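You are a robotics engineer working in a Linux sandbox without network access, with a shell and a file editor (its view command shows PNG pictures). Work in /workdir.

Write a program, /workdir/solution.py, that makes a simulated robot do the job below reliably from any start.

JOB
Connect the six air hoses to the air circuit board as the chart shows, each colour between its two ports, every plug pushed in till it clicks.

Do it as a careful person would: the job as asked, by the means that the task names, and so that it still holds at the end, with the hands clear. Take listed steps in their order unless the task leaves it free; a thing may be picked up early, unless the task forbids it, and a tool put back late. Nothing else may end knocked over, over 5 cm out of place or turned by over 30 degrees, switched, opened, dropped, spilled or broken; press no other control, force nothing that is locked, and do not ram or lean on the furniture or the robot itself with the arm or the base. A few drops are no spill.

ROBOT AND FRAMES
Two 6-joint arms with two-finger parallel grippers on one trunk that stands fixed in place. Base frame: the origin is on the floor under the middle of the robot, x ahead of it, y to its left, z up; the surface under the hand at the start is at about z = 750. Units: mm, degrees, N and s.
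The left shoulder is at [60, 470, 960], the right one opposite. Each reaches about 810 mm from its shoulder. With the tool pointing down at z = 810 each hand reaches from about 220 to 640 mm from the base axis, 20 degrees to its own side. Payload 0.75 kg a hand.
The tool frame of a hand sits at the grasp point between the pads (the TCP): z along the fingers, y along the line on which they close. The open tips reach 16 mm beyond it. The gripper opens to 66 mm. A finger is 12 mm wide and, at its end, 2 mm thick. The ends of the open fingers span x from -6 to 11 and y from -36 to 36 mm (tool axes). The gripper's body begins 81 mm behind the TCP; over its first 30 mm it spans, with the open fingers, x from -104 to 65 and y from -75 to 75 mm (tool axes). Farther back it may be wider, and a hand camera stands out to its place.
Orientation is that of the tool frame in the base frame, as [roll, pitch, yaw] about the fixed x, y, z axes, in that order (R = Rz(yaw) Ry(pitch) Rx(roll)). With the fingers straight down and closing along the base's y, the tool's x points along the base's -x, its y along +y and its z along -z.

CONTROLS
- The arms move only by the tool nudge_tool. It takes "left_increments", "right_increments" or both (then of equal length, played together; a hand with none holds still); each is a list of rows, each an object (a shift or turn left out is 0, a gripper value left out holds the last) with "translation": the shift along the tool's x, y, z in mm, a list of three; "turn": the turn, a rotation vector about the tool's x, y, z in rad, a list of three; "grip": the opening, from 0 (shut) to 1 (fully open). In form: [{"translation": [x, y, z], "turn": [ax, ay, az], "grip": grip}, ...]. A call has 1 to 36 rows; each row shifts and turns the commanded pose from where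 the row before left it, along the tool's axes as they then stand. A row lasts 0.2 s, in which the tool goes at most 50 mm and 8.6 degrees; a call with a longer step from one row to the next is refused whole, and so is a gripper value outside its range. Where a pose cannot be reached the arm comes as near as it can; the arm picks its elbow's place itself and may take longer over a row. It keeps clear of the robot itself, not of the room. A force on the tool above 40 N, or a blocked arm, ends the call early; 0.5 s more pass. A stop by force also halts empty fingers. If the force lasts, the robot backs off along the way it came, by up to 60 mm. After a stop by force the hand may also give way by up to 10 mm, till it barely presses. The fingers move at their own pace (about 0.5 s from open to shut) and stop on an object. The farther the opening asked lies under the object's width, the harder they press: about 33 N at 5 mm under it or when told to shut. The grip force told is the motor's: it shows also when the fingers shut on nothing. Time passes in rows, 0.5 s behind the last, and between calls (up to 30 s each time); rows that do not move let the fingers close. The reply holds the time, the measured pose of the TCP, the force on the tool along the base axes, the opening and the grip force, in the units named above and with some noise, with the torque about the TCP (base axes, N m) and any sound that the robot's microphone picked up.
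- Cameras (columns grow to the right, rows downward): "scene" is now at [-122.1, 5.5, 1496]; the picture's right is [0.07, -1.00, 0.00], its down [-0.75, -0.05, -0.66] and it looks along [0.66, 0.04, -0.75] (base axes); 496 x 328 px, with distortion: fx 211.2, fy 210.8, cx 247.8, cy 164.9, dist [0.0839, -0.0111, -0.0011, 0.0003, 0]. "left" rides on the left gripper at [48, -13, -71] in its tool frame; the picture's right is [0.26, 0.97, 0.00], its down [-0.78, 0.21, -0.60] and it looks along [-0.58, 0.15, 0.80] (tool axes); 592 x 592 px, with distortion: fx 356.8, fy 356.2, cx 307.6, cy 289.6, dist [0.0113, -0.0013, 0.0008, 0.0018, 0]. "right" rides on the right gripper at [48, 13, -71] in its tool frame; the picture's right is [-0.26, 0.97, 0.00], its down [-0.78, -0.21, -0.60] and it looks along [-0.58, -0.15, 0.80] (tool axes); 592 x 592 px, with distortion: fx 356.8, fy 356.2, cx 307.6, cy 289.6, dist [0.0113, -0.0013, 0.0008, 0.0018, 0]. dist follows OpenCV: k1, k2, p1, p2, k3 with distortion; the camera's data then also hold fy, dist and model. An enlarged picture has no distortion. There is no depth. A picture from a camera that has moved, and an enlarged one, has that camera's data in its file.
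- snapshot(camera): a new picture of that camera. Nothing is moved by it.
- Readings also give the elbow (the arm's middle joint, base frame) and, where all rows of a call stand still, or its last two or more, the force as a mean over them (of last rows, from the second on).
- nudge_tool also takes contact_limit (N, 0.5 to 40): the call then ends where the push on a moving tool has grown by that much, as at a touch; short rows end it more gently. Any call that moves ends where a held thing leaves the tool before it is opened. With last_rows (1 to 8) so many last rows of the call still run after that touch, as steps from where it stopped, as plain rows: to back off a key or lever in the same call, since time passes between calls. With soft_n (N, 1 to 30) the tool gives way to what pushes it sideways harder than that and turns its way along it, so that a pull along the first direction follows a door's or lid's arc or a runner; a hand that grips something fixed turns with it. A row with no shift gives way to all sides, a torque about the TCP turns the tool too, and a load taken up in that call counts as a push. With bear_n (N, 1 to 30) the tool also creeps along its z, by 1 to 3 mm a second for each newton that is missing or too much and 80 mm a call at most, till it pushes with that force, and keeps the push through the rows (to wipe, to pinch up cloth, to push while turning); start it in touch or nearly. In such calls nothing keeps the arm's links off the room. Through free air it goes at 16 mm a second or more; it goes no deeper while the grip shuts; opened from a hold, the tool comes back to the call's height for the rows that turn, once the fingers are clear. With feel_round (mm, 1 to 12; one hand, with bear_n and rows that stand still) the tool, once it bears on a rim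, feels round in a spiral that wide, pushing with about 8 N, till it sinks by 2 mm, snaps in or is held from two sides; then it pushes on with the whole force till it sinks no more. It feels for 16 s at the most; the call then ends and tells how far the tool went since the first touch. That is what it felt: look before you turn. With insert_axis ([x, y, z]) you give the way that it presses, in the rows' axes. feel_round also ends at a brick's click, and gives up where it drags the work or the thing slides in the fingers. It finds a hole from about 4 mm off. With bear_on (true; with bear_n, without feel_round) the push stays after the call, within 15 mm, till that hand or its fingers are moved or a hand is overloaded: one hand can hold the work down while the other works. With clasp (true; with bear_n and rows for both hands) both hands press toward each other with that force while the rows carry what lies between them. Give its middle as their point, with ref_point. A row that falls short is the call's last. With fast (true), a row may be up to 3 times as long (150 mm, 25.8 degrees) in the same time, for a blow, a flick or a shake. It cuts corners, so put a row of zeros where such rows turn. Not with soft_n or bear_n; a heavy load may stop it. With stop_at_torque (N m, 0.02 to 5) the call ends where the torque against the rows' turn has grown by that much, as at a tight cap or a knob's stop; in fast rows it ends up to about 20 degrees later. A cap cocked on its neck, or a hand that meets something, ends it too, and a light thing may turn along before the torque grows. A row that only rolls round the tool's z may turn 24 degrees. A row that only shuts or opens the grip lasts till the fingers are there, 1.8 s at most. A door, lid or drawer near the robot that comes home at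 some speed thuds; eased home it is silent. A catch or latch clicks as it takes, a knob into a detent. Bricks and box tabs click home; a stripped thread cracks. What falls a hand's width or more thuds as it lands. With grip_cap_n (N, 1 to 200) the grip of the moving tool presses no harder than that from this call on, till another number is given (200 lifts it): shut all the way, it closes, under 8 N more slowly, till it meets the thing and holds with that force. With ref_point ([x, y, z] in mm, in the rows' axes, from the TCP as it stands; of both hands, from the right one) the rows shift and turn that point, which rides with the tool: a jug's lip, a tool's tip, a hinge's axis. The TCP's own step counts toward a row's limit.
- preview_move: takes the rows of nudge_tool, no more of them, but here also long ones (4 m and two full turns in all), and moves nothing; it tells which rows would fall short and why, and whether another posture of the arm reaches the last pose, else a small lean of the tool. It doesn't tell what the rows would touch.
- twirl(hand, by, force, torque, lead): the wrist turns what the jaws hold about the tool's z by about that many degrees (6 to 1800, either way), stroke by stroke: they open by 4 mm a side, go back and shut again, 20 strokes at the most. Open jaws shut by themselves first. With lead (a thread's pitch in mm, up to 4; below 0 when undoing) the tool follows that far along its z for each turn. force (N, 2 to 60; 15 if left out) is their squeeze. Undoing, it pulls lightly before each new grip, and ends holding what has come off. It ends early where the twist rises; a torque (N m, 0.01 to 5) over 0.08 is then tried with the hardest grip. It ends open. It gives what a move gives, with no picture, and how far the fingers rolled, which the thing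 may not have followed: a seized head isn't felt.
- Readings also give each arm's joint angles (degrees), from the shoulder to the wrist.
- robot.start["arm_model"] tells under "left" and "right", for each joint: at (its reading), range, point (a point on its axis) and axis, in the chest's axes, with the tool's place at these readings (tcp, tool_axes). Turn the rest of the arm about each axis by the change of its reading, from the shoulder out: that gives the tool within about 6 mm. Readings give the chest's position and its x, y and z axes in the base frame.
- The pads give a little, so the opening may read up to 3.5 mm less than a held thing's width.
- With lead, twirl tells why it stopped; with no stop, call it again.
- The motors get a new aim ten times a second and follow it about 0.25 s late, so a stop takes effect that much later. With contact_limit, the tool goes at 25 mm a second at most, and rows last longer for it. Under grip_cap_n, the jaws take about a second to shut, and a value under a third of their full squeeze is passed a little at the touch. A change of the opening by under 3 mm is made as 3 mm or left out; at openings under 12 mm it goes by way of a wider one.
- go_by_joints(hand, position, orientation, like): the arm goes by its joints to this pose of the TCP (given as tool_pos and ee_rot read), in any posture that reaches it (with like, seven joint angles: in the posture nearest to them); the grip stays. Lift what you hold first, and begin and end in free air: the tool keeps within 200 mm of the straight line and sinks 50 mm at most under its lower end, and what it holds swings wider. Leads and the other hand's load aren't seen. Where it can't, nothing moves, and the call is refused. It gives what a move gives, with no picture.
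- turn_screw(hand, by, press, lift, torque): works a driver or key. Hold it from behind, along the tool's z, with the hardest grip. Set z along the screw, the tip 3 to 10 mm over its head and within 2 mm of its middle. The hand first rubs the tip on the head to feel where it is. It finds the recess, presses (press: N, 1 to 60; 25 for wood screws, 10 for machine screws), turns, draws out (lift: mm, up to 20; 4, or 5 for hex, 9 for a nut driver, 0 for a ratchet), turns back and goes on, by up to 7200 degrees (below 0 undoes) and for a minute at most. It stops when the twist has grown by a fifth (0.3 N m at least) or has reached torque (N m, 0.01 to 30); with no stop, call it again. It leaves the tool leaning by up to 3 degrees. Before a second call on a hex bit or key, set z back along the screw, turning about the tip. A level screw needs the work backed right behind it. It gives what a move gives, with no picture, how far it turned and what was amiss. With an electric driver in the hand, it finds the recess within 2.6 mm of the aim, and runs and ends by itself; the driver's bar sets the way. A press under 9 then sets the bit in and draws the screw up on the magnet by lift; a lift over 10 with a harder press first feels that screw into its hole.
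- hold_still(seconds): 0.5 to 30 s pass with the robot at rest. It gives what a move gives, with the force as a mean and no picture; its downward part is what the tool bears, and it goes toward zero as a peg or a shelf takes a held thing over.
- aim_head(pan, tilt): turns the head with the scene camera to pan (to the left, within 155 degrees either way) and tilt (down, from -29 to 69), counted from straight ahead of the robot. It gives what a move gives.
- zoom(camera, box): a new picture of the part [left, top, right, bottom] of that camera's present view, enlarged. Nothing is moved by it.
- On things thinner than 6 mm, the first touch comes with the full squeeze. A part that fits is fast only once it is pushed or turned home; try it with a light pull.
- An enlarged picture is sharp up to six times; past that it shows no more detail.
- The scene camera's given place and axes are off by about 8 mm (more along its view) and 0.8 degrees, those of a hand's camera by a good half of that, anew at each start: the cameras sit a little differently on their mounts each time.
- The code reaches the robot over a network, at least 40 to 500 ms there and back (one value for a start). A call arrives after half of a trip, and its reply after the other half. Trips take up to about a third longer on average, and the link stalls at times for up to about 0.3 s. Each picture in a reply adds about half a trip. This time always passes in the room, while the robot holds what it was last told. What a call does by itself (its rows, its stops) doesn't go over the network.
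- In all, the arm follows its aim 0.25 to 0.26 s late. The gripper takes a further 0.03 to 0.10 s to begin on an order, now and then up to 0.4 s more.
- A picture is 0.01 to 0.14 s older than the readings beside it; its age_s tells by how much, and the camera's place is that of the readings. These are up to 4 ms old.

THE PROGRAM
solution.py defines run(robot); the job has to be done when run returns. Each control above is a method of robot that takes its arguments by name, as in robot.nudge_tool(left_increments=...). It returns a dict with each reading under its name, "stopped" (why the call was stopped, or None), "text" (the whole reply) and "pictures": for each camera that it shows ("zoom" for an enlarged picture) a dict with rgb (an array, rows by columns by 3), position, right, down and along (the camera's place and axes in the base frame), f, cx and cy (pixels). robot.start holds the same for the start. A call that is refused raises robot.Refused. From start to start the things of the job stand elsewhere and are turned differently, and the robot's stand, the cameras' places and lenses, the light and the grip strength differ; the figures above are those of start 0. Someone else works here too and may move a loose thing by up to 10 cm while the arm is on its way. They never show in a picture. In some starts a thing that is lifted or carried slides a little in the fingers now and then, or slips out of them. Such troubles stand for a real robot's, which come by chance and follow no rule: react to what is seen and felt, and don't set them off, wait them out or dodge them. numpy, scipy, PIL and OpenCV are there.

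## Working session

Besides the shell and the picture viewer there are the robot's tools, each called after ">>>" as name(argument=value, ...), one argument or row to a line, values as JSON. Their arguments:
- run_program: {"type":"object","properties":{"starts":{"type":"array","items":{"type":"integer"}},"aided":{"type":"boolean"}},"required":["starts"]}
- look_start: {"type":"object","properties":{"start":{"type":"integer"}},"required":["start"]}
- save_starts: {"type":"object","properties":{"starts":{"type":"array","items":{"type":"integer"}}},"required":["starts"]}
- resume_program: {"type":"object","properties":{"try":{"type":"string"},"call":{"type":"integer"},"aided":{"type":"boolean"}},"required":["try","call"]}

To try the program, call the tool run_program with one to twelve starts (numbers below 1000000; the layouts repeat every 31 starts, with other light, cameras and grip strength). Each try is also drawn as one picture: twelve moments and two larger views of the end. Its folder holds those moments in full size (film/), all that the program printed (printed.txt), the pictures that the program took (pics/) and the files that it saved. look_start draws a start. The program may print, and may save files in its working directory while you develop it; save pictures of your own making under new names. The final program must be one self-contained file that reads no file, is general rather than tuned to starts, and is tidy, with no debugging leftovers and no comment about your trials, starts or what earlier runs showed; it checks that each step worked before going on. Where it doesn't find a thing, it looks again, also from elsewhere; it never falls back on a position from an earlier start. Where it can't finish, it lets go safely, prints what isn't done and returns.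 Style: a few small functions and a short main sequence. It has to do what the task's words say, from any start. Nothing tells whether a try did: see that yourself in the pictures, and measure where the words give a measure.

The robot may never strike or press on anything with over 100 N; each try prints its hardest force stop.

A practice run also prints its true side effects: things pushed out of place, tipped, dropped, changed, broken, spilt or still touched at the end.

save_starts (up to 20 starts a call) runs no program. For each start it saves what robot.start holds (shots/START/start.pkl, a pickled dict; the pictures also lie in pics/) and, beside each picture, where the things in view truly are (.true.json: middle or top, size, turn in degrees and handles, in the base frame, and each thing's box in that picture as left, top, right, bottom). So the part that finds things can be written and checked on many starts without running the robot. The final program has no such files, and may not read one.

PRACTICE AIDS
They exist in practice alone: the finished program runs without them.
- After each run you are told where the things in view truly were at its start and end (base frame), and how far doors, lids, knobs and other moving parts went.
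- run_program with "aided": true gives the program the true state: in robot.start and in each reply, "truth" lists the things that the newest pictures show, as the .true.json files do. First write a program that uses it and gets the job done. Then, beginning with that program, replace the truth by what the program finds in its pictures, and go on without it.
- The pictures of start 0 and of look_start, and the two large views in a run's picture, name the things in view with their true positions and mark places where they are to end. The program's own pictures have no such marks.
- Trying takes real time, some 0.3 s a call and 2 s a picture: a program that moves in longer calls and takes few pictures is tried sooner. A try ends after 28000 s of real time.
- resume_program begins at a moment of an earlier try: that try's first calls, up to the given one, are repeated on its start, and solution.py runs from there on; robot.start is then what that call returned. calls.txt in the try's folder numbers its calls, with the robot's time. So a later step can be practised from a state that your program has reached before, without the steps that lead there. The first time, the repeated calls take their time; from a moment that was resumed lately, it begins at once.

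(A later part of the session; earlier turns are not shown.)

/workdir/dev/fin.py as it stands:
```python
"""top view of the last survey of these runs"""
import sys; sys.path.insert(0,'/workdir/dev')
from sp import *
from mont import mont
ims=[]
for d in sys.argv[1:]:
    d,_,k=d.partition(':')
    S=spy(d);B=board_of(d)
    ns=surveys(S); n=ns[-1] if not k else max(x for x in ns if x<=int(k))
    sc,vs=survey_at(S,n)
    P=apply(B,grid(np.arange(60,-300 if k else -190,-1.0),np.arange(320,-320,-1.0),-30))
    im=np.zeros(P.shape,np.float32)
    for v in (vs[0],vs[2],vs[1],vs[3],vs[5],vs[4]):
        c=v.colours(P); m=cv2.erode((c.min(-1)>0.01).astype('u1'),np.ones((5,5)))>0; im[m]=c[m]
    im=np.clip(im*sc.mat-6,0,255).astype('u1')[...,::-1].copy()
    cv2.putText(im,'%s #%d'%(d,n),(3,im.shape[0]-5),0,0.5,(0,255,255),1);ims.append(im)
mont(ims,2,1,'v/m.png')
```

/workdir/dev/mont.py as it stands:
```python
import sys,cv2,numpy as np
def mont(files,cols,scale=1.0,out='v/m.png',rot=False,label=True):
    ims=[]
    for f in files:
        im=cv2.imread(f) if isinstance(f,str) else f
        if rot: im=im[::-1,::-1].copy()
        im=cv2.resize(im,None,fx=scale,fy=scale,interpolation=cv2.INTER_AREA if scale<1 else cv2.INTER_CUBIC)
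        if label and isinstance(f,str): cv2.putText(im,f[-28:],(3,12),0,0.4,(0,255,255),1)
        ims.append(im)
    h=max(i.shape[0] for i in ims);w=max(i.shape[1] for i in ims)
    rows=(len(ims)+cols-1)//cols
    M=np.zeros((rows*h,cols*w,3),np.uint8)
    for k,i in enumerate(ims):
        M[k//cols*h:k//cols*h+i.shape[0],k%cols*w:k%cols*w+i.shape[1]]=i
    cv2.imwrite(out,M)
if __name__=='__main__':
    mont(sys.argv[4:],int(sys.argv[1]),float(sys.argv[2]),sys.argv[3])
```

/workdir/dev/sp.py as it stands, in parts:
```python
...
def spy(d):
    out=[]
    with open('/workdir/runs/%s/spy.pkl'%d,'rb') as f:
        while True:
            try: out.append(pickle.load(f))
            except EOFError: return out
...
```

>>> run_program(
  starts=[31,32,33,34,35,36,37,41,43,46,49,56],
  aided=true,
)

```text
start 31: the program ran to its end; ended at 1324 s after 1043 calls; force stops 0; side effects: none; picture: runs/045_start31/film.png
truly, at the start (base frame, mm): green air hose middle [339.0, 123.0, 753.0]; green hose plug middle [293.0, 235.0, 756.0], turned -159.0 degrees; green hose plug middle [384.0, 11.0, 756.0], turned 26.0 degrees; orange air hose middle [302.0, -140.0, 753.0]; orange hose plug middle [318.0, -20.0, 756.0], turned -17.0 degrees; orange hose plug middle [284.0, -260.0, 756.0], turned 176.0 degrees; red air hose middle [299.0, 7.0, 753.0]; red hose plug middle [359.0, 151.0, 756.0], turned -120.0 degrees; red hose plug middle [247.0, -140.0, 756.0], turned 94.0 degrees; black air hose middle [458.0, 238.0, 754.0]; black hose plug middle [410.0, 350.0, 756.0], turned -159.0 degrees; black hose plug middle [510.0, 129.0, 756.0], turned -62.0 degrees; blue air hose middle [406.0, 38.0, 753.0]; blue hose plug middle [410.0, 219.0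, 756.0], turned 178.0 degrees; blue hose plug middle [403.0, -143.0, 756.0], turned 177.0 degrees; yellow air hose middle [478.0, 117.0, 753.0]
truly, at the end (base frame, mm): green air hose middle [480.0, 27.0, 789.0]; green hose plug middle [547.0, 61.0, 792.0], turned -101.0 degrees; green hose plug middle [547.0, 7.0, 792.0], turned -87.0 degrees; orange air hose middle [479.0, -149.0, 786.0]; orange hose plug middle [547.0, -120.0, 792.0], turned 84.0 degrees; orange hose plug middle [547.0, -174.0, 792.0], turned -131.0 degrees; red air hose middle [468.0, -149.0, 781.0]; red hose plug middle [547.0, -77.0, 792.0], turned -90.0 degrees; red hose plug middle [547.0, -216.0, 792.0], turned -84.0 degrees; black air hose middle [479.0, 266.0, 785.0]; blue air hose middle [468.0, 56.0, 790.0]; blue hose plug middle [547.0, -35.0, 792.0], turned 89.0 degrees; blue hose plug middle [547.0, 157.0, 792.0], turned -90.0 degrees; yellow air hose middle [530.0, 128.0, 794.0]; yellow hose plug middle [547.0, 103.0, 792.0], turned -91.0 degrees; red sample lipstick middle [368.0, -389.0, 789.0], turned -90.0 degrees
All six hoses are connected.

start 32: the program ran to its end; ended at 908 s after 698 calls; force stops 2, the hardest at 40 N; side effects: none; picture: runs/045_start32/film.png
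truly, at the start (base frame, mm): green air hose middle [247.0, 45.0, 753.0]; green hose plug middle [244.0, 166.0, 756.0], turned -172.0 degrees; green hose plug middle [250.0, -76.0, 756.0], turned -119.0 degrees; orange air hose middle [428.0, -240.0, 753.0]; orange hose plug middle [371.0, -133.0, 756.0], turned -162.0 degrees; orange hose plug middle [481.0, -348.0, 756.0], turned -163.0 degrees; red air hose middle [369.0, -42.0, 753.0]; red hose plug middle [383.0, 114.0, 756.0], turned 176.0 degrees; red hose plug middle [361.0, -197.0, 756.0], turned -2.0 degrees; black air hose middle [353.0, 86.0, 753.0]; black hose plug middle [387.0, 202.0, 756.0], turned 170.0 degrees; black hose plug middle [318.0, -30.0, 756.0], turned -90.0 degrees; blue air hose middle [434.0, -110.0, 754.0]; blue hose plug middle [445.0, 70.0, 756.0], turned 174.0 degrees; blue hose plug middle [407.0, -289.0, 756.0], turned -103.0 degrees; yellow air hose middle [475.0, 98.0, 753.0]
truly, at the end (base frame, mm): green air hose middle [479.0, -67.0, 788.0]; green hose plug middle [547.0, -94.0, 792.0], turned -88.0 degrees; orange air hose middle [479.0, -249.0, 787.0]; orange hose plug middle [547.0, -220.0, 792.0], turned -92.0 degrees; orange hose plug middle [547.0, -274.0, 792.0], turned -26.0 degrees; red air hose middle [468.0, -250.0, 781.0]; red hose plug middle [547.0, -177.0, 792.0], turned -2.0 degrees; red hose plug middle [547.0, -316.0, 792.0], turned -38.0 degrees; black air hose middle [480.0, 162.0, 787.0]; black hose plug middle [547.0, 196.0, 792.0], turned 108.0 degrees; black hose plug middle [547.0, 141.0, 792.0], turned 87.0 degrees; blue air hose middle [463.0, -45.0, 781.0]; blue hose plug middle [547.0, 58.0, 792.0], turned -92.0 degrees; blue hose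 plug middle [547.0, -136.0, 792.0], turned -66.0 degrees; yellow air hose middle [471.0, 49.0, 782.0]; yellow hose plug middle [547.0, 99.0, 792.0], turned -90.0 degrees
All six hoses are connected.

start 33: the program ran to its end; ended at 777 s after 730 calls; force stops 0; side effects: none; picture: runs/045_start33/film.png
truly, at the start (base frame, mm): green air hose middle [219.0, 4.0, 753.0]; green hose plug middle [227.0, 125.0, 756.0], turned -178.0 degrees; orange air hose middle [345.0, -284.0, 753.0]; orange hose plug middle [343.0, -163.0, 756.0], turned -10.0 degrees; orange hose plug middle [346.0, -405.0, 756.0], turned -175.0 degrees; red air hose middle [313.0, -96.0, 753.0]; red hose plug middle [293.0, 59.0, 756.0], turned -176.0 degrees; red hose plug middle [332.0, -251.0, 756.0], turned 151.0 degrees; black air hose middle [456.0, 129.0, 754.0]; black hose plug middle [455.0, 250.0, 756.0], turned 0.0 degrees; black hose plug middle [456.0, 8.0, 756.0], turned -90.0 degrees; blue air hose middle [398.0, -151.0, 753.0]; blue hose plug middle [361.0, 26.0, 756.0], turned -169.0 degrees; blue hose plug middle [436.0, -328.0, 756.0], turned -169.0 degrees; yellow air hose middle [449.0, 24.0, 753.0]; yellow hose plug middle [468.0, 163.0, 756.0], turned -8.0 degrees
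truly, at the end (base frame, mm): green air hose middle [429.0, -121.0, 786.0]; green hose plug middle [497.0, -144.0, 792.0], turned -89.0 degrees; orange air hose middle [429.0, -299.0, 788.0]; orange hose plug middle [497.0, -269.0, 793.0], turned -123.0 degrees; orange hose plug middle [497.0, -324.0, 792.0], turned 92.0 degrees; red air hose middle [418.0, -301.0, 783.0]; red hose plug middle [497.0, -228.0, 792.0], turned 166.0 degrees; red hose plug middle [497.0, -366.0, 792.0], turned 91.0 degrees; black air hose middle [429.0, 115.0, 787.0]; black hose plug middle [497.0, 146.0, 792.0], turned -108.0 degrees; black hose plug middle [497.0, 91.0, 792.0], turned -89.0 degrees; blue air hose middle [412.0, -93.0, 778.0]; blue hose plug middle [497.0, 7.0, 792.0], turned -85.0 degrees; blue hose plug middle [497.0, -186.0, 792.0], turned 62.0 degrees; yellow air hose middle [422.0, 1.0, 781.0]; yellow hose plug middle [497.0, 50.0, 792.0], turned -90.0 degrees
All six hoses are connected.

start 34: the program ran to its end; ended at 1188 s after 809 calls; force stops 0; side effects: none; picture: runs/045_start34/film.png
truly, at the start (base frame, mm): green air hose middle [324.0, 223.0, 753.0]; green hose plug middle [382.0, 330.0, 756.0], turned 158.0 degrees; green hose plug middle [267.0, 117.0, 756.0], turned -148.0 degrees; orange air hose middle [265.0, -183.0, 753.0]; orange hose plug middle [272.0, -63.0, 756.0], turned -14.0 degrees; orange hose plug middle [255.0, -304.0, 756.0], turned 180.0 degrees; red air hose middle [294.0, -151.0, 753.0]; red hose plug middle [293.0, 5.0, 756.0], turned 177.0 degrees; red hose plug middle [295.0, -307.0, 756.0], turned 143.0 degrees; black air hose middle [494.0, 225.0, 754.0]; black hose plug middle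 [463.0, 339.0, 756.0], turned 23.0 degrees; black hose plug middle [483.0, 107.0, 756.0], turned 165.0 degrees; blue air hose middle [401.0, -57.0, 753.0]; blue hose plug middle [394.0, 124.0, 756.0], turned -178.0 degrees; blue hose plug middle [409.0, -238.0, 756.0], turned -179.0 degrees; yellow air hose middle [469.0, 67.0, 753.0]
truly, at the end (base frame, mm): green air hose middle [434.0, -23.0, 781.0]; green hose plug middle [497.0, 11.0, 792.0], turned -89.0 degrees; green hose plug middle [497.0, -43.0, 792.0], turned 86.0 degrees; orange air hose middle [429.0, -198.0, 787.0]; orange hose plug middle [497.0, -169.0, 792.0], turned -110.0 degrees; orange hose plug middle [497.0, -224.0, 792.0], turned -140.0 degrees; red air hose middle [418.0, -201.0, 782.0]; red hose plug middle [497.0, -128.0, 792.0], turned -91.0 degrees; red hose plug middle [497.0, -266.0, 792.0], turned 93.0 degrees; black air hose middle [429.0, 215.0, 787.0]; black hose plug middle [497.0, 246.0, 792.0], turned -90.0 degrees; black hose plug middle [497.0, 192.0, 792.0], turned -91.0 degrees; blue air hose middle [411.0, 7.0, 782.0]; blue hose plug middle [497.0, 107.0, 792.0], turned -89.0 degrees; blue hose plug middle [497.0, -86.0, 792.0], turned -134.0 degrees; yellow air hose middle [454.0, 118.0, 800.0]
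All six hoses are connected.

start 35: the program ran to its end; ended at 950 s after 747 calls; force stops 1, the hardest at 40 N; side effects: none; picture: runs/045_start35/film.png
truly, at the start (base frame, mm): green air hose middle [295.0, 278.0, 753.0]; green hose plug middle [342.0, 389.0, 756.0], turned 163.0 degrees; green hose plug middle [247.0, 167.0, 756.0], turned -143.0 degrees; orange air hose middle [297.0, -151.0, 753.0]; orange hose plug middle [282.0, -30.0, 756.0], turned -4.0 degrees; orange hose plug middle [310.0, -271.0, 756.0], turned -169.0 degrees; red air hose middle [323.0, -64.0, 753.0]; red hose plug middle [259.0, 79.0, 756.0], turned -160.0 degrees; red hose plug middle [386.0, -206.0, 756.0], turned 167.0 degrees; black air hose middle [386.0, 154.0, 755.0]; black hose plug middle [392.0, 274.0, 756.0], turned 172.0 degrees; black hose plug middle [370.0, 34.0, 756.0], turned -97.0 degrees; blue air hose middle [410.0, -15.0, 753.0]; blue hose plug middle [357.0, 158.0, 756.0], turned 126.0 degrees; blue hose plug middle [462.0, -188.0, 756.0], turned -166.0 degrees; yellow air hose middle [500.0, 126.0, 753.0]
truly, at the end (base frame, mm): green air hose middle [483.0, 27.0, 782.0]; green hose plug middle [547.0, 61.0, 792.0], turned -58.0 degrees; green hose plug middle [547.0, 7.0, 792.0], turned 89.0 degrees; orange air hose middle [479.0, -149.0, 786.0]; orange hose plug middle [547.0, -119.0, 792.0], turned 113.0 degrees; orange hose plug middle [547.0, -174.0, 792.0], turned 139.0 degrees; red air hose middle [468.0, -151.0, 782.0]; red hose plug middle [547.0, -77.0, 792.0], turned -90.0 degrees; red hose plug middle [546.0, -216.0, 792.0], turned 87.0 degrees; black air hose middle [481.0, 262.0, 784.0]; black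 hose plug middle [547.0, 296.0, 792.0], turned 92.0 degrees; black hose plug middle [547.0, 242.0, 792.0], turned -109.0 degrees; blue air hose middle [462.0, 58.0, 779.0]; blue hose plug middle [547.0, 158.0, 792.0], turned -91.0 degrees; blue hose plug middle [547.0, -36.0, 792.0], turned -89.0 degrees; yellow air hose middle [472.0, 151.0, 780.0]
All six hoses are connected.

start 36: the program ran to its end; ended at 729 s after 657 calls; force stops 0; side effects: none; picture: runs/045_start36/film.png
truly, at the start (base frame, mm): green air hose middle [262.0, 79.0, 753.0]; green hose plug middle [272.0, 199.0, 756.0], turned -178.0 degrees; green hose plug middle [253.0, -42.0, 756.0], turned -98.0 degrees; orange hose plug middle [216.0, -301.0, 756.0], turned -178.0 degrees; red air hose middle [311.0, -242.0, 753.0]; red hose plug middle [293.0, -86.0, 756.0], turned 174.0 degrees; red hose plug middle [330.0, -397.0, 756.0], turned 153.0 degrees; black air hose middle [265.0, -77.0, 753.0]; black hose plug middle [297.0, 40.0, 756.0], turned 163.0 degrees; black hose plug middle [240.0, -195.0, 756.0], turned 168.0 degrees; blue air hose middle [346.0, -48.0, 753.0]; blue hose plug middle [368.0, 131.0, 756.0], turned 170.0 degrees; blue hose plug middle [340.0, -228.0, 756.0], turned -179.0 degrees; yellow air hose middle [452.0, -43.0, 753.0]; yellow hose plug middle [460.0, 98.0, 756.0], turned -1.0 degrees; yellow hose plug middle [444.0, -184.0, 756.0], turned 176.0 degrees
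truly, at the end (base frame, mm): green air hose middle [429.0, -117.0, 787.0]; green hose plug middle [497.0, -144.0, 792.0], turned -131.0 degrees; orange air hose middle [429.0, -299.0, 788.0]; orange hose plug middle [496.0, -270.0, 792.0], turned -92.0 degrees; orange hose plug middle [497.0, -324.0, 792.0], turned -86.0 degrees; red air hose middle [418.0, -301.0, 782.0]; red hose plug middle [496.0, -228.0, 792.0], turned 85.0 degrees; red hose plug middle [497.0, -366.0, 792.0], turned 90.0 degrees; black air hose middle [430.0, 111.0, 788.0]; black hose plug middle [497.0, 146.0, 792.0], turned -117.0 degrees; black hose plug middle [497.0, 91.0, 793.0], turned -28.0 degrees; blue air hose middle [412.0, -92.0, 778.0]; blue hose plug middle [497.0, 7.0, 792.0], turned 89.0 degrees; blue hose plug middle [497.0, -186.0, 792.0], turned -105.0 degrees; yellow air hose middle [422.0, -2.0, 780.0]; yellow hose plug middle [497.0, 49.0, 792.0], turned -90.0 degrees
All six hoses are connected.

start 37: the program ran to its end; ended at 809 s after 727 calls; force stops 1, the hardest at 40 N; side effects: none; picture: runs/045_start37/film.png
truly, at the start (base frame, mm): green air hose middle [234.0, 152.0, 753.0]; green hose plug middle [266.0, 269.0, 756.0], turned 171.0 degrees; orange air hose middle [228.0, -187.0, 753.0]; orange hose plug middle [218.0, -67.0, 756.0], turned -6.0 degrees; orange hose plug middle [238.0, -308.0, 756.0], turned -171.0 degrees; red air hose middle [303.0, -80.0, 753.0]; red hose plug middle [279.0, 74.0, 756.0], turned -175.0 degrees; red hose plug middle [326.0, -234.0, 756.0], turned 165.0 degrees; black air hose middle [353.0, 114.0, 753.0]; black hose plug middle [377.0, 232.0, 756.0], turned 175.0 degrees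; black hose plug middle [328.0, -5.0, 756.0], turned -132.0 degrees; blue air hose middle [431.0, -24.0, 753.0]; blue hose plug middle [400.0, 154.0, 756.0], turned -171.0 degrees; blue hose plug middle [461.0, -202.0, 756.0], turned -172.0 degrees; yellow air hose middle [460.0, 83.0, 753.0]; yellow hose plug middle [442.0, 222.0, 756.0], turned 10.0 degrees
truly, at the end (base frame, mm): green air hose middle [432.0, -24.0, 783.0]; green hose plug middle [497.0, 11.0, 792.0], turned -92.0 degrees; green hose plug middle [497.0, -43.0, 792.0], turned -72.0 degrees; orange air hose middle [429.0, -198.0, 787.0]; orange hose plug middle [497.0, -169.0, 792.0], turned -99.0 degrees; orange hose plug middle [497.0, -224.0, 792.0], turned -91.0 degrees; red air hose middle [418.0, -201.0, 782.0]; red hose plug middle [497.0, -128.0, 792.0], turned -90.0 degrees; red hose plug middle [497.0, -266.0, 792.0], turned -103.0 degrees; black air hose middle [430.0, 212.0, 786.0]; blue air hose middle [411.0, 7.0, 780.0]; blue hose plug middle [497.0, 107.0, 792.0], turned -92.0 degrees; blue hose plug middle [497.0, -86.0, 792.0], turned -13.0 degrees; yellow air hose middle [422.0, 98.0, 783.0]; yellow hose plug middle [497.0, 53.0, 792.0], turned -90.0 degrees; red sample lipstick middle [318.0, -439.0, 789.0], turned -90.0 degrees
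All six hoses are connected.

start 41: the program ran to its end; ended at 909 s after 737 calls; force stops 0; side effects: none; picture: runs/045_start41/film.png
truly, at the start (base frame, mm): green air hose middle [285.0, 226.0, 753.0]; green hose plug middle [323.0, 341.0, 756.0], turned 168.0 degrees; green hose plug middle [246.0, 111.0, 756.0], turned -139.0 degrees; orange air hose middle [307.0, -124.0, 753.0]; orange hose plug middle [312.0, -3.0, 756.0], turned -13.0 degrees; orange hose plug middle [301.0, -245.0, 756.0], turned -179.0 degrees; red air hose middle [319.0, -19.0, 753.0]; red hose plug middle [307.0, 137.0, 756.0], turned -179.0 degrees; red hose plug middle [331.0, -175.0, 756.0], turned 148.0 degrees; black air hose middle [388.0, 121.0, 753.0]; black hose plug middle [396.0, 242.0, 756.0], turned -175.0 degrees; black hose plug middle [379.0, 0.0, 756.0], turned 175.0 degrees; blue air hose middle [483.0, -55.0, 756.0]; blue hose plug middle [384.0, 89.0, 760.0], turned 50.0 degrees; blue hose plug middle [534.0, -227.0, 756.0], turned -168.0 degrees; yellow air hose middle [456.0, 129.0, 753.0]
truly, at the end (base frame, mm): green air hose middle [482.0, 27.0, 783.0]; green hose plug middle [547.0, 61.0, 792.0], turned -90.0 degrees; green hose plug middle [547.0, 7.0, 792.0], turned 84.0 degrees; orange air hose middle [479.0, -149.0, 786.0]; orange hose plug middle [547.0, -119.0, 792.0], turned -20.0 degrees; orange hose plug middle [547.0, -174.0, 792.0], turned 74.0 degrees; red air hose middle [467.0, -151.0, 784.0]; red hose plug middle [547.0, -78.0, 792.0], turned -130.0 degrees; red hose plug middle [547.0, -216.0, 792.0], turned 13.0 degrees; black air hose middle [479.0, 263.0, 786.0]; black hose plug middle [546.0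, 295.0, 792.0], turned 92.0 degrees; black hose plug middle [547.0, 242.0, 792.0], turned 87.0 degrees; blue air hose middle [462.0, 59.0, 776.0]; blue hose plug middle [547.0, 157.0, 792.0], turned -90.0 degrees; blue hose plug middle [547.0, -36.0, 792.0], turned -91.0 degrees; yellow air hose middle [473.0, 146.0, 783.0]
All six hoses are connected.

start 43: the program ran to its end; ended at 1131 s after 912 calls; force stops 1, the hardest at 40 N; side effects: none; picture: runs/045_start43/film.png
truly, at the start (base frame, mm): green air hose middle [296.0, 204.0, 753.0]; green hose plug middle [252.0, 317.0, 756.0], turned -152.0 degrees; green hose plug middle [339.0, 91.0, 756.0], turned -99.0 degrees; orange air hose middle [270.0, -239.0, 753.0]; orange hose plug middle [265.0, -119.0, 756.0], turned -9.0 degrees; orange hose plug middle [273.0, -360.0, 756.0], turned -174.0 degrees; red air hose middle [434.0, -113.0, 754.0]; red hose plug middle [418.0, 33.0, 761.0], turned -159.0 degrees; red hose plug middle [389.0, -259.0, 756.0], turned -23.0 degrees; black air hose middle [424.0, 107.0, 753.0]; black hose plug middle [438.0, 227.0, 756.0], turned 172.0 degrees; black hose plug middle [408.0, -13.0, 756.0], turned 72.0 degrees; blue air hose middle [510.0, -54.0, 753.0]; blue hose plug middle [503.0, 127.0, 756.0], turned -180.0 degrees; blue hose plug middle [517.0, -235.0, 756.0], turned 180.0 degrees; yellow air hose middle [452.0, 5.0, 753.0]
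truly, at the end (base frame, mm): green air hose middle [479.0, -67.0, 787.0]; green hose plug middle [547.0, -94.0, 792.0], turned -34.0 degrees; orange air hose middle [479.0, -248.0, 787.0]; orange hose plug middle [547.0, -219.0, 792.0], turned -104.0 degrees; orange hose plug middle [547.0, -274.0, 792.0], turned 148.0 degrees; red air hose middle [471.0, -255.0, 785.0]; red hose plug middle [547.0, -177.0, 792.0], turned -91.0 degrees; red hose plug middle [547.0, -316.0, 792.0], turned 80.0 degrees; black air hose middle [480.0, 163.0, 784.0]; black hose plug middle [547.0, 196.0, 792.0], turned 14.0 degrees; black hose plug middle [547.0, 141.0, 792.0], turned 109.0 degrees; blue air hose middle [463.0, -43.0, 776.0]; blue hose plug middle [547.0, 57.0, 792.0], turned -96.0 degrees; blue hose plug middle [547.0, -136.0, 792.0], turned 140.0 degrees; yellow air hose middle [472.0, 50.0, 783.0]; yellow hose plug middle [547.0, 100.0, 792.0], turned 90.0 degrees
All six hoses are connected.

start 46: the program ran to its end; ended at 785 s after 707 calls; force stops 0; side effects: none; picture: runs/045_start46/film.png
truly, at the start (base frame, mm): green air hose middle [297.0, 277.0, 753.0]; green hose plug middle [337.0, 391.0, 756.0], turned 167.0 degrees; green hose plug middle [257.0, 163.0, 756.0], turned -139.0 degrees; orange air hose middle [265.0, -163.0, 753.0]; orange hose plug middle [301.0, -48.0, 756.0], turned -13.0 degrees; orange hose plug middle [236.0, -281.0, 756.0], turned 163.0 degrees; red air hose middle [248.0, -52.0, 755.0]; red hose plug middle [308.0, -196.0, 756.0], turned 24.0 degrees; black air hose middle [349.0, 182.0, 753.0]; black hose plug middle [353.0, 303.0, 756.0], turned 180.0 degrees; black hose plug middle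 [342.0, 61.0, 756.0], turned -179.0 degrees; blue air hose middle [358.0, -11.0, 754.0]; blue hose plug middle [434.0, 153.0, 756.0], turned -32.0 degrees; blue hose plug middle [321.0, -186.0, 756.0], turned 178.0 degrees; yellow air hose middle [447.0, 156.0, 753.0]; yellow hose plug middle [412.0, 292.0, 756.0], turned 14.0 degrees
truly, at the end (base frame, mm): green air hose middle [436.0, -22.0, 780.0]; green hose plug middle [497.0, 11.0, 792.0], turned -89.0 degrees; green hose plug middle [497.0, -43.0, 792.0], turned 86.0 degrees; orange air hose middle [429.0, -199.0, 787.0]; orange hose plug middle [497.0, -170.0, 792.0], turned -90.0 degrees; orange hose plug middle [497.0, -224.0, 792.0], turned -72.0 degrees; red air hose middle [419.0, -201.0, 780.0]; red hose plug middle [497.0, -128.0, 792.0], turned 92.0 degrees; red hose plug middle [497.0, -266.0, 792.0], turned 90.0 degrees; black air hose middle [430.0, 212.0, 787.0]; black hose plug middle [497.0, 246.0, 792.0], turned -111.0 degrees; black hose plug middle [497.0, 192.0, 792.0], turned 14.0 degrees; blue air hose middle [411.0, 11.0, 779.0]; blue hose plug middle [497.0, 107.0, 792.0], turned -90.0 degrees; blue hose plug middle [497.0, -86.0, 792.0], turned -89.0 degrees; yellow air hose middle [422.0, 100.0, 781.0]
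All six hoses are connected.

start 49: the program ran to its end; ended at 1484 s after 1208 calls; force stops 2, the hardest at 60 N; side effects: none; picture: runs/045_start49/film.png
truly, at the start (base frame, mm): green air hose middle [252.0, 137.0, 753.0]; green hose plug middle [279.0, 255.0, 756.0], turned 173.0 degrees; green hose plug middle [224.0, 19.0, 756.0], turned -133.0 degrees; orange air hose middle [253.0, -144.0, 753.0]; orange hose plug middle [265.0, -23.0, 756.0], turned -17.0 degrees; orange hose plug middle [239.0, -264.0, 756.0], turned 178.0 degrees; red air hose middle [312.0, -71.0, 753.0]; red hose plug middle [284.0, 83.0, 756.0], turned -173.0 degrees; red hose plug middle [339.0, -224.0, 756.0], turned 152.0 degrees; black air hose middle [327.0, 46.0, 753.0]; black hose plug middle [330.0, 167.0, 756.0], turned -175.0 degrees; black hose plug middle [324.0, -75.0, 756.0], turned -122.0 degrees; blue air hose middle [484.0, -32.0, 753.0]; blue hose plug middle [475.0, 149.0, 756.0], turned -178.0 degrees; blue hose plug middle [493.0, -213.0, 756.0], turned -179.0 degrees; yellow air hose middle [412.0, -6.0, 753.0]
truly, at the end (base frame, mm): green air hose middle [430.0, -72.0, 785.0]; green hose plug middle [497.0, -39.0, 792.0], turned -91.0 degrees; green hose plug middle [497.0, -94.0, 792.0], turned -90.0 degrees; orange air hose middle [429.0, -248.0, 788.0]; orange hose plug middle [497.0, -219.0, 792.0], turned -161.0 degrees; orange hose plug middle [497.0, -274.0, 792.0], turned 68.0 degrees; red air hose middle [418.0, -250.0, 781.0]; red hose plug middle [497.0, -177.0, 792.0], turned 18.0 degrees; red hose plug middle [497.0, -316.0, 792.0], turned 93.0 degrees; black air hose middle [430.0, 162.0, 786.0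]; blue air hose middle [414.0, -41.0, 775.0]; blue hose plug middle [497.0, 58.0, 792.0], turned 89.0 degrees; blue hose plug middle [497.0, -136.0, 792.0], turned 88.0 degrees; yellow air hose middle [421.0, 49.0, 782.0]; yellow hose plug middle [497.0, 3.0, 792.0], turned -86.0 degrees; red sample lipstick middle [318.0, -489.0, 789.0], turned -90.0 degrees
All six hoses are connected.

start 56: the program ran to its end; ended at 831 s after 742 calls; force stops 2, the hardest at 40 N; side effects: none; picture: runs/045_start56/film.png
truly, at the start (base frame, mm): green air hose middle [304.0, 316.0, 753.0]; green hose plug middle [354.0, 427.0, 756.0], turned 162.0 degrees; green hose plug middle [254.0, 206.0, 756.0], turned -144.0 degrees; orange air hose middle [282.0, -65.0, 753.0]; orange hose plug middle [282.0, 56.0, 756.0], turned -11.0 degrees; orange hose plug middle [281.0, -186.0, 756.0], turned -176.0 degrees; red air hose middle [321.0, -8.0, 753.0]; red hose plug middle [314.0, 147.0, 756.0], turned 179.0 degrees; red hose plug middle [328.0, -164.0, 756.0], turned 159.0 degrees; black air hose middle [424.0, 276.0, 753.0]; black hose plug middle [452.0, 394.0, 756.0], turned 173.0 degrees; black hose plug middle [396.0, 158.0, 756.0], turned -133.0 degrees; blue air hose middle [469.0, 14.0, 753.0]; blue hose plug middle [437.0, 192.0, 756.0], turned -171.0 degrees; blue hose plug middle [501.0, -164.0, 756.0], turned -171.0 degrees; yellow air hose middle [512.0, 138.0, 753.0]
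truly, at the end (base frame, mm): green air hose middle [481.0, 28.0, 787.0]; green hose plug middle [547.0, 61.0, 792.0], turned -88.0 degrees; green hose plug middle [547.0, 6.0, 792.0], turned -88.0 degrees; orange air hose middle [478.0, -149.0, 788.0]; orange hose plug middle [546.0, -120.0, 792.0], turned -95.0 degrees; orange hose plug middle [547.0, -174.0, 792.0], turned -83.0 degrees; red air hose middle [468.0, -151.0, 784.0]; red hose plug middle [547.0, -216.0, 792.0], turned -100.0 degrees; black air hose middle [480.0, 263.0, 787.0]; blue air hose middle [462.0, 57.0, 776.0]; blue hose plug middle [547.0, 157.0, 792.0], turned -88.0 degrees; blue hose plug middle [547.0, -36.0, 792.0], turned -86.0 degrees; yellow air hose middle [473.0, 150.0, 778.0]; yellow hose plug middle [547.0, 103.0, 792.0], turned -91.0 degrees; green sample lipstick middle [340.0, -445.0, 789.0], turned -90.0 degrees; red sample lipstick middle [368.0, -389.0, 789.0], turned -90.0 degrees
All six hoses are connected.
```

```bash
cd /workdir; python3 dev/fin.py $(ls runs | grep ^045); for d in runs/045*; do echo $d $(grep -c ^STEP $d/notes.txt) steps, pops $(grep -c "heard: pop" $d/notes.txt), thud $(grep -c "heard:.*thud" $d/notes.txt), lift $(grep -c LIFT $d/notes.txt), search $(grep -c " search" $d/notes.txt) $(grep STRUCK $d/notes.txt | awk '{printf "%s %s %.1f %.1f %s; ", $1,$3,$4,$5,$6}'); done; grep -h "heard" runs/045*/notes.txt | sed 's/.*heard//' | sort | uniq -c
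```

```text
runs/045_start31 22 steps, pops 2, thud 0, lift 0, search 0 #736 IN 13.9 12.1 False; #830 2 14.6 13.0 False;
runs/045_start32 12 steps, pops 0, thud 0, lift 0, search 0
runs/045_start33 13 steps, pops 0, thud 0, lift 0, search 0
runs/045_start34 15 steps, pops 3, thud 1, lift 0, search 0 #359 2 13.9 11.1 False; #359 IN 13.9 10.7 False;
runs/045_start35 12 steps, pops 0, thud 0, lift 0, search 0
runs/045_start36 12 steps, pops 0, thud 0, lift 0, search 0
runs/045_start37 13 steps, pops 0, thud 0, lift 0, search 0
runs/045_start41 13 steps, pops 0, thud 1, lift 0, search 0
runs/045_start43 18 steps, pops 1, thud 2, lift 0, search 0 #633 A 12.8 0.0 True; #633 DOWN 13.2 0.0 True;
runs/045_start46 12 steps, pops 0, thud 0, lift 0, search 0
runs/045_start49 28 steps, pops 6, thud 0, lift 1, search 1 #468 A 13.3 11.8 False; #530 A 13.5 11.8 False; #592 A 13.8 11.8 False; #658 A 13.2 11.0 False; #926 A 13.5 11.8 False;
runs/045_start56 14 steps, pops 0, thud 0, lift 0, search 0
     11 : pop
      1 : pop, pop, thud
    157 : snap
      3 : thud
```

View /workdir/v/m.png

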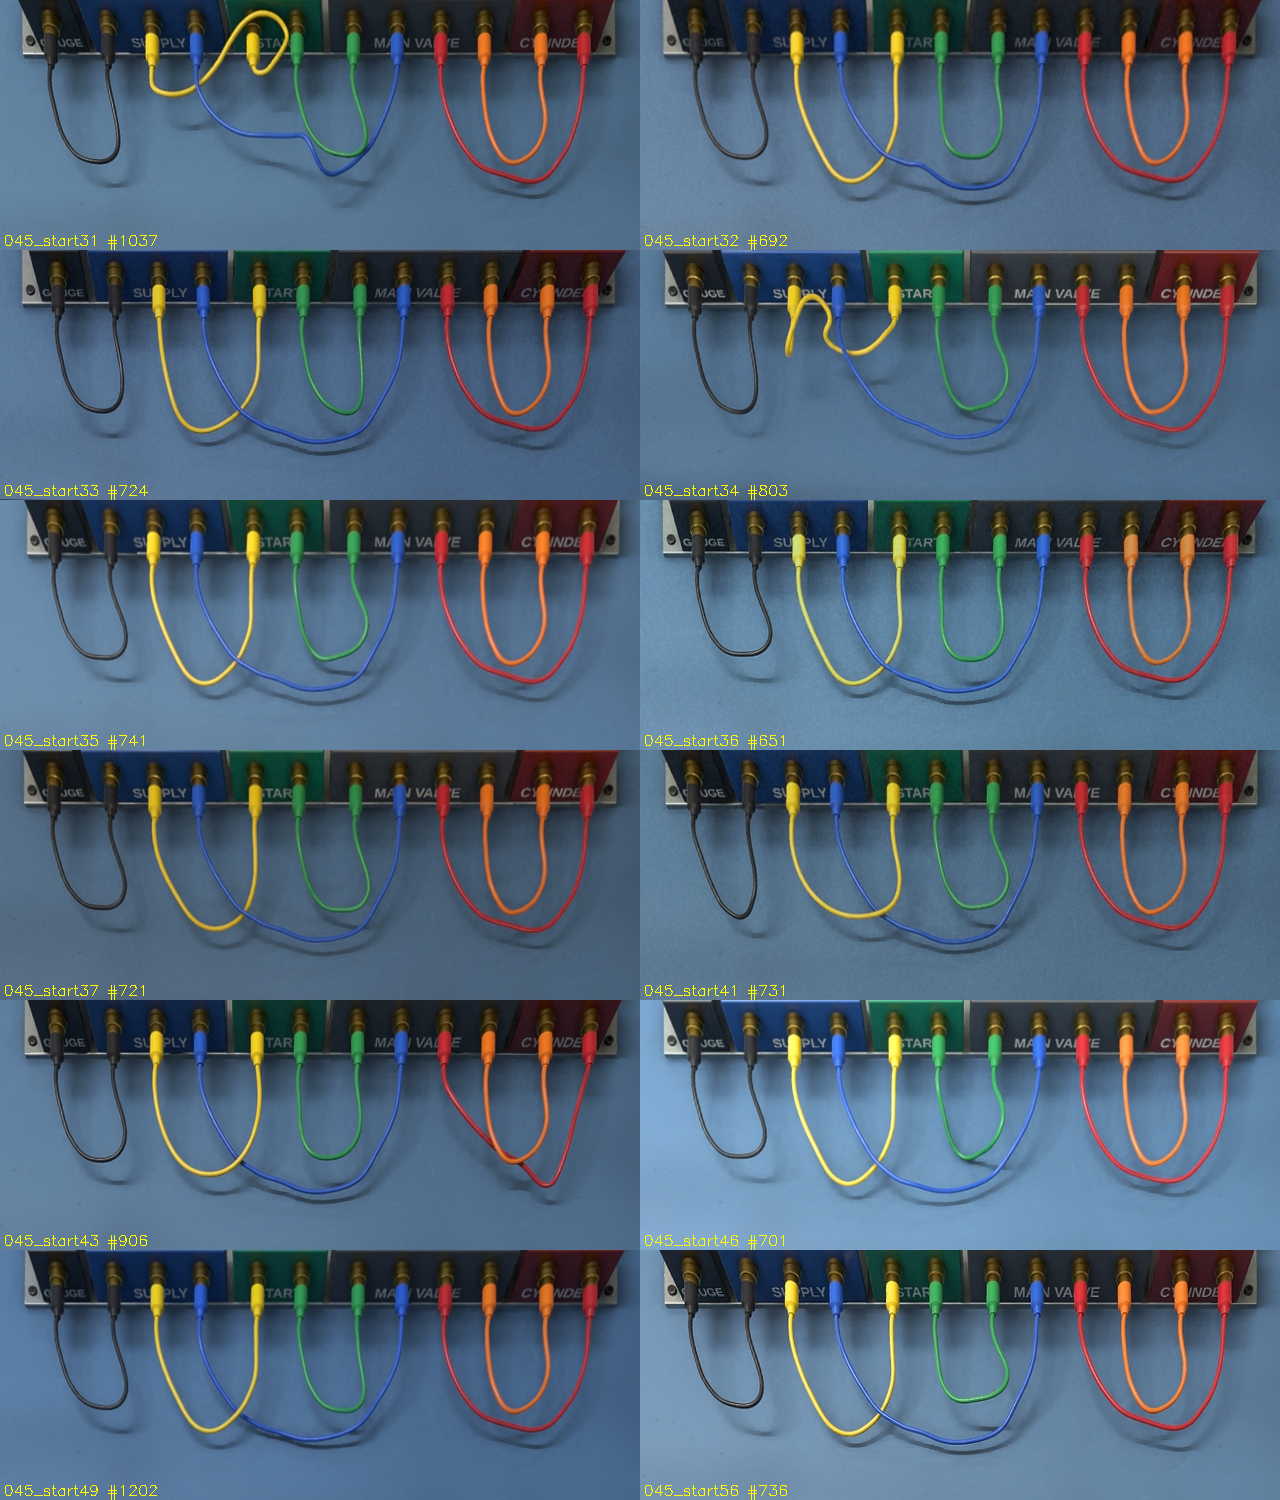

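```bash
cd /workdir && cat > /tmp/d1.py <<'EOF'
import sys; sys.path.insert(0,'/workdir/dev')
from pl import *
for d,ks in (('045_start31',(736,830)),('045_start34',(359,)),('045_start49',(468,530,592,658,926))):
    S=spy(d)
    for k in ks:
        T=set()
        for n in range(k-6,k+1):
            for x in S[n][2].get('truth') or []:
                if x['name'].endswith('plug') and x['centre'][2]>780: T.add((x['name'][:3],*x['centre']))
        print(d,k,sorted(T,key=lambda t:-t[2]))
EOF
python3 /tmp/d1.py; for s in 31 34 49 43; do echo == $s; grep -E "^STEP|pop|thud|STRUCK|LIFT|STOP" runs/045_start$s/notes.txt | sed 's/seated.*//; s/t=[0-9]* //; s/(left hand).*limit//; s/(right hand).*limit//' | cut -c1-100; done
```

```text
045_start31 736 [('bla', 547.0, 296.0, 792.0), ('bla', 547.0, 242.0, 792.0), ('yel', 547.0, 199.0, 792.0), ('yel', 546.0, 103.0, 791.0), ('red', 547.0, -77.0, 792.0), ('ora', 547.0, -120.0, 792.0), ('ora', 547.0, -174.0, 792.0), ('red', 547.0, -216.0, 792.0)]
045_start31 830 [('bla', 547.0, 296.0, 792.0), ('bla', 547.0, 242.0, 792.0), ('yel', 547.0, 199.0, 792.0), ('blu', 547.0, 157.0, 792.0), ('yel', 547.0, 103.0, 792.0), ('red', 547.0, -77.0, 792.0), ('ora', 547.0, -120.0, 792.0), ('ora', 547.0, -174.0, 792.0), ('red', 547.0, -216.0, 792.0)]
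045_start34 359 [('bla', 497.0, 246.0, 792.0), ('bla', 497.0, 192.0, 792.0), ('blu', 497.0, -86.0, 792.0)]
045_start49 468 [('bla', 497.0, 196.0, 792.0), ('bla', 497.0, 141.0, 792.0), ('blu', 497.0, 58.0, 792.0), ('red', 496.0, -178.0, 791.0), ('ora', 497.0, -219.0, 792.0), ('ora', 497.0, -274.0, 792.0), ('red', 497.0, -316.0, 792.0)]
045_start49 530 [('bla', 497.0, 196.0, 792.0), ('bla', 497.0, 141.0, 792.0), ('blu', 497.0, 58.0, 792.0), ('red', 496.0, -177.0, 792.0), ('ora', 497.0, -219.0, 792.0), ('ora', 497.0, -274.0, 792.0), ('red', 497.0, -316.0, 792.0)]
045_start49 592 [('bla', 497.0, 196.0, 792.0), ('bla', 497.0, 141.0, 792.0), ('blu', 497.0, 58.0, 792.0), ('red', 496.0, -178.0, 791.0), ('ora', 497.0, -219.0, 792.0), ('ora', 497.0, -274.0, 792.0), ('red', 497.0, -316.0, 792.0)]
045_start49 658 [('bla', 497.0, 196.0, 792.0), ('bla', 497.0, 141.0, 792.0), ('blu', 497.0, 58.0, 792.0), ('red', 495.0, -177.0, 792.0), ('ora', 497.0, -219.0, 792.0), ('ora', 497.0, -274.0, 792.0), ('red', 497.0, -316.0, 792.0)]
045_start49 926 [('bla', 497.0, 196.0, 792.0), ('bla', 497.0, 141.0, 792.0), ('blu', 497.0, 58.0, 792.0), ('blu', 497.0, -136.0, 792.0), ('red', 496.0, -178.0, 792.0), ('ora', 497.0, -219.0, 792.0), ('ora', 497.0, -274.0, 792.0), ('red', 497.0, -316.0, 792.0)]
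== 31
STEP #40 black G left cost 2.1 [405.6 353.1] 108 tilt 25 roll 0  0  
STEP #90 black 1 left cost 0.6 [453.2 226.2] -17 tilt 15 roll 0  0  
STEP #141 yellow 2 left cost 8.7 [462.7 -19.7] -90 tilt 35 roll 0  0  
STEP #206 yellow IN left cost 3.6 [434.9 217.6] -15 tilt 15 roll 0  0  
STEP #241 yellow IN left cost 4.0 [397.  112.1] -96 tilt 25 roll 0  0  
STEP #291 blue P right cost 15.9 [419.1 -77.7] -140 tilt -25 roll 0  RELAY REV  
STEP #323 red DOWN right cost 7.4 [ 241.5 -137.1] -108 tilt 15 roll -10  0  
STEP #373 red A right cost 4.0 [409.7  10.9] 75 tilt 25 roll 0  0  
STEP #425 blue P right cost 15.8 [ 369.1 -112.9] -172 tilt -25 roll 0  RELAY REV  
STEP #457 blue P right cost 16.5 [334.2 -79.7] -138 tilt -15 roll 0  RELAY REV  
STEP #489 blue P left cost 15.2 [341.5 -71.5] -90 tilt 25 roll 0  RELAY  
STEP #521 orange UP right cost 3.9 [ 277.9 -255.5] -98 tilt 15 roll 0  0  
STEP #601 orange B right cost 1.4 [ 311.1 -111.4] 154 tilt 25 roll 0  0  
STEP #651 blue P left cost 15.0 [348.9 -31.9] -80 tilt 25 roll 0  RELAY  
STEP #683 blue P right cost 16.1 [349.8   2.6] -86 tilt -25 roll 0  RELAY REV  
STEP #715 blue 3 left cost 5.9 [513.1 119.8] 3 tilt 25 roll 0  0  
  #736 STRUCK IN 13.937500000000227 12.062500000000227 False
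STEP #736 yellow IN left cost 3.3 [540.1 106.6] 0 tilt 25 roll 0  0 INPORT 
  #746 heard: pop
STEP #780 blue 3 left cost 17.2 [326.3 -70.5] -81 tilt 15 roll 10  0  
  #830 STRUCK 2 14.562500000000114 13.000000000000114 False
STEP #830 yellow 2 left cost 2.5 [541.8 202.6] 0 tilt 25 roll 0  0 INPORT 
  #839 heard: pop
STEP #873 blue P left cost 5.6 [433.5  96.6] -48 tilt 25 roll -10  -30  
STEP #933 green OUT left cost 7.9 [313.7 175. ] 112 tilt 25 roll 10  0  
STEP #983 green X left cost 2.1 [358.2 -49.8] -113 tilt 35 roll 0  -10  
== 34
STEP #40 black G left cost 4.2 [445.4 340.1] 111 tilt 15 roll 0  0  
STEP #91 black 1 left cost 0.0 [421.5 174.4] 0 tilt 25 roll 0  0  
STEP #142 yellow IN left cost 12.1 [461.4 -70.6] -86 tilt 35 roll 10  0  
STEP #194 yellow 2 left cost 4.0 [325.8 239. ] 86 tilt 25 roll 0  0  
STEP #246 blue P right cost 6.9 [ 392.9 -234.5] -87 tilt 25 roll 0  0  
STEP #296 blue 3 left cost 1.2 [372.4  83.8] 30 tilt 25 roll 0  0  
  #341 heard: pop
  #345 heard: thud
  #345 STOP left ['stopped in row 16 (left hand): the held thing left the tool; the commanded pose i
  #359 STRUCK 2 13.937499999999943 11.125 False
  #359 STRUCK IN 13.9375 10.656249999999943 False
STEP #359 blue 3 left cost 0.9 [409.6  93.9] 33 tilt 25 roll 0  0  
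STEP #409 yellow 2 left cost 2.1 [479.8 152. ] 0 tilt 25 roll 0  0 INPORT 
  #419 heard: pop
STEP #455 yellow IN left cost 1.2 [478.  56.] 0 tilt 25 roll 0  0 INPORT 
  #464 heard: pop
STEP #500 green OUT left cost 5.3 [365.5 334. ] 55 tilt 25 roll 0  -10  
STEP #550 green X left cost 3.8 [255.5  74.6] 154 tilt 25 roll 0  -20  
STEP #603 red DOWN right cost 2.8 [ 280.5 -305. ] -89 tilt 25 roll 0  0  
STEP #655 red A right cost 2.5 [283.4 -79. ] 94 tilt 25 roll 0  0  
STEP #707 orange UP right cost 3.6 [ 241.6 -302. ] -93 tilt 15 roll 0  0  
STEP #757 orange B right cost 1.9 [ 266.7 -133.9] 141 tilt 25 roll 0  0  
== 49
STEP #40 blue 3 left cost 11.8 [479.8 136.9] 86 tilt 25 roll -20  0  
STEP #74 red DOWN right cost 3.0 [ 345.1 -233.9] -80 tilt 25 roll 0  -10  
STEP #127 red A right cost 1.5 [ 312.2 -136.9] 93 tilt 25 roll 0  0  
STEP #178 black G left cost 1.6 [333.6 153.9] 76 tilt 25 roll 0  0  
STEP #231 black 1 left cost 0.0 [296.1  83.9] -138 tilt 25 roll 0  0  
STEP #294 orange UP right cost 3.9 [ 245.2 -272.9] -94 tilt 25 roll -10  0  
STEP #346 orange B right cost 1.3 [ 289.7 -191.1] 140 tilt 25 roll 0  0  
STEP #399 blue 3 left cost 6.0 [338.6  85.7] 75 tilt 25 roll 0  0  
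STEP #451 blue P right cost 4.8 [ 496.3 -192.8] -54 tilt 35 roll 0  0  
  #468 STRUCK A 13.312500000000114 11.750000000000114 False
STEP #468 red A right cost 4.0 [ 500.9 -187. ] 0 tilt 25 roll 0  0 INPORT 
  #477 heard: pop
STEP #513 blue P right cost 8.4 [ 495.4 -191.8] -54 tilt 15 roll 10  0  
  #530 STRUCK A 13.468750000000114 11.750000000000227 False
STEP #530 red A right cost 4.0 [ 500.9 -187. ] 0 tilt 25 roll 0  0 INPORT 
  #539 heard: pop
STEP #575 blue P right cost 10.9 [ 496.3 -192.6] -54 tilt 25 roll 0 SKEW 0  
  #592 STRUCK A 13.781250000000114 11.750000000000114 False
STEP #592 red A right cost 4.0 [ 500.9 -187. ] 0 tilt 25 roll 0  0 INPORT 
  #602 heard: pop
STEP #635 blue P right cost 13.5 [ 496.  -192.2] -54 tilt 35 roll 20  0  
  #642 STOP right ['stopped in row 1  at 60 N (the readings are from after the stop); the commanded 
  #645 STOP right ['stopped in row 3  at 40 N (the readings are from after the stop); the commanded 
  #658 STRUCK A 13.156250000000114 10.96875 False
STEP #658 red A right cost 4.0 [ 500.1 -187. ] 0 tilt 25 roll 0  0 INPORT 
  #667 heard: pop
STEP #703 blue P right cost 16.4 [ 496.3 -192.8] -54 tilt 35 roll -10 SKEW 0  
  #745 LIFT blue (np.float64(-160.65646551618272), np.float64(-229.4412109971694), np.float64(308.12
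STEP #745 blue 3 left cost 4.8 [501.5  47. ] 0 tilt 25 roll 0  0 INPORT 
  #755 heard: pop
STEP #792 blue P right cost 2.6 [ 416.9 -187.5] -51 tilt 25 roll 0  0  
STEP #818 blue P right cost 8.0 [ 417.6 -187.2] -51 tilt 15 roll 0  0  
STEP #845 blue P right cost 9.6 [ 415.1 -189.9] -51 tilt 35 roll 0 SKEW 0  
STEP #872 blue P right cost 11.3 [ 414.1 -194. ] -61 tilt 15 roll 10 SKEW 0  
  #926 STRUCK A 13.468750000000114 11.750000000000227 False
STEP #926 red A right cost 2.3 [ 500.9 -187. ] 0 tilt 25 roll 0  0 INPORT 
  #935 heard: pop
STEP #969 yellow 2 left cost 4.2 [414.7 113.5] 68 tilt 25 roll 0  0  
STEP #1021 yellow IN left cost 1.7 [287.8 -61.4] -120 tilt 25 roll 0  -10  
STEP #1072 green OUT left cost 10.1 [285.  243.9] 75 tilt 25 roll 0  -20  
STEP #1124 green X left cost 9.2 [ 288.7 -137.5] -141 tilt 35 roll 20  -30  
STEP #1158 green X right cost 2.8 [ 328.3 -107.5] -101 tilt 15 roll -10  0  
== 43
STEP #40 blue P right cost 7.7 [ 529.2 -229.6] -84 tilt 25 roll 0  0  
STEP #91 blue 3 left cost 4.3 [500.7  60.9] 54 tilt 25 roll -20  -10  
STEP #152 black G left cost 2.0 [447.7 230.4] 78 tilt 25 roll 0  0  
STEP #203 black 1 left cost 4.0 [369.7  96.2] -110 tilt 25 roll 0  0  
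STEP #254 green X left cost 12.7 [349.1  95.1] -68 tilt 25 roll -10  RELAY  
STEP #285 green X right cost 2.9 [368.3 -86.1] -75 tilt 25 roll 0  0  
STEP #340 green OUT right cost 1.5 [340.5  -9.7] 146 tilt 25 roll 0  10  
STEP #391 orange UP right cost 3.1 [ 286.9 -356. ] -89 tilt 25 roll 0  0  
STEP #442 orange B right cost 1.3 [ 338.5 -189.8] 147 tilt 25 roll 0  0  
STEP #495 red DOWN right cost 4.7 [ 401.3 -254.4] -116 tilt 25 roll -10  0  
STEP #545 red A right cost 4.0 [ 406.1 -141.1] 101 tilt 25 roll 0  0  
STEP #595 yellow IN right cost 10.4 [ 475.1 -301.5] -45 tilt 35 roll 0  10  
  #614 STOP right ['stopped in row 7  at 40 N (the readings are from after the stop); the commanded 
  #618 heard: pop, pop, thud
  #619 STOP right ['right hand out of reach, approached as far as the arm can: row 3 (row 3: joint 2
  #622 STOP right ['right hand out of reach, approached as far as the arm can: row 2 (row 2: joint 2
  #633 STRUCK A 12.84375 None True
  #633 STRUCK DOWN 13.15625 None True
STEP #633 red DOWN right cost 8.3 [ 397.7 -123. ] -33 tilt 25 roll 0  0  
  #652 heard: thud
STEP #684 red A right cost 2.2 [ 308.6 -190.7] 130 tilt 25 roll 0  0  
STEP #739 yellow IN right cost 10.8 [ 340.4 -216.7] -113 tilt 25 roll -10  20  
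STEP #792 yellow 2 right cost 12.2 [279.9  27. ] 177 tilt 25 roll -10  RELAY  
STEP #823 yellow 2 left cost 12.1 [303.9  91.2] 141 tilt 15 roll 20 SKEW 0  
STEP #857 yellow 2 left cost 1.6 [383.8 111.7] 78 tilt 25 roll 0  0  
```

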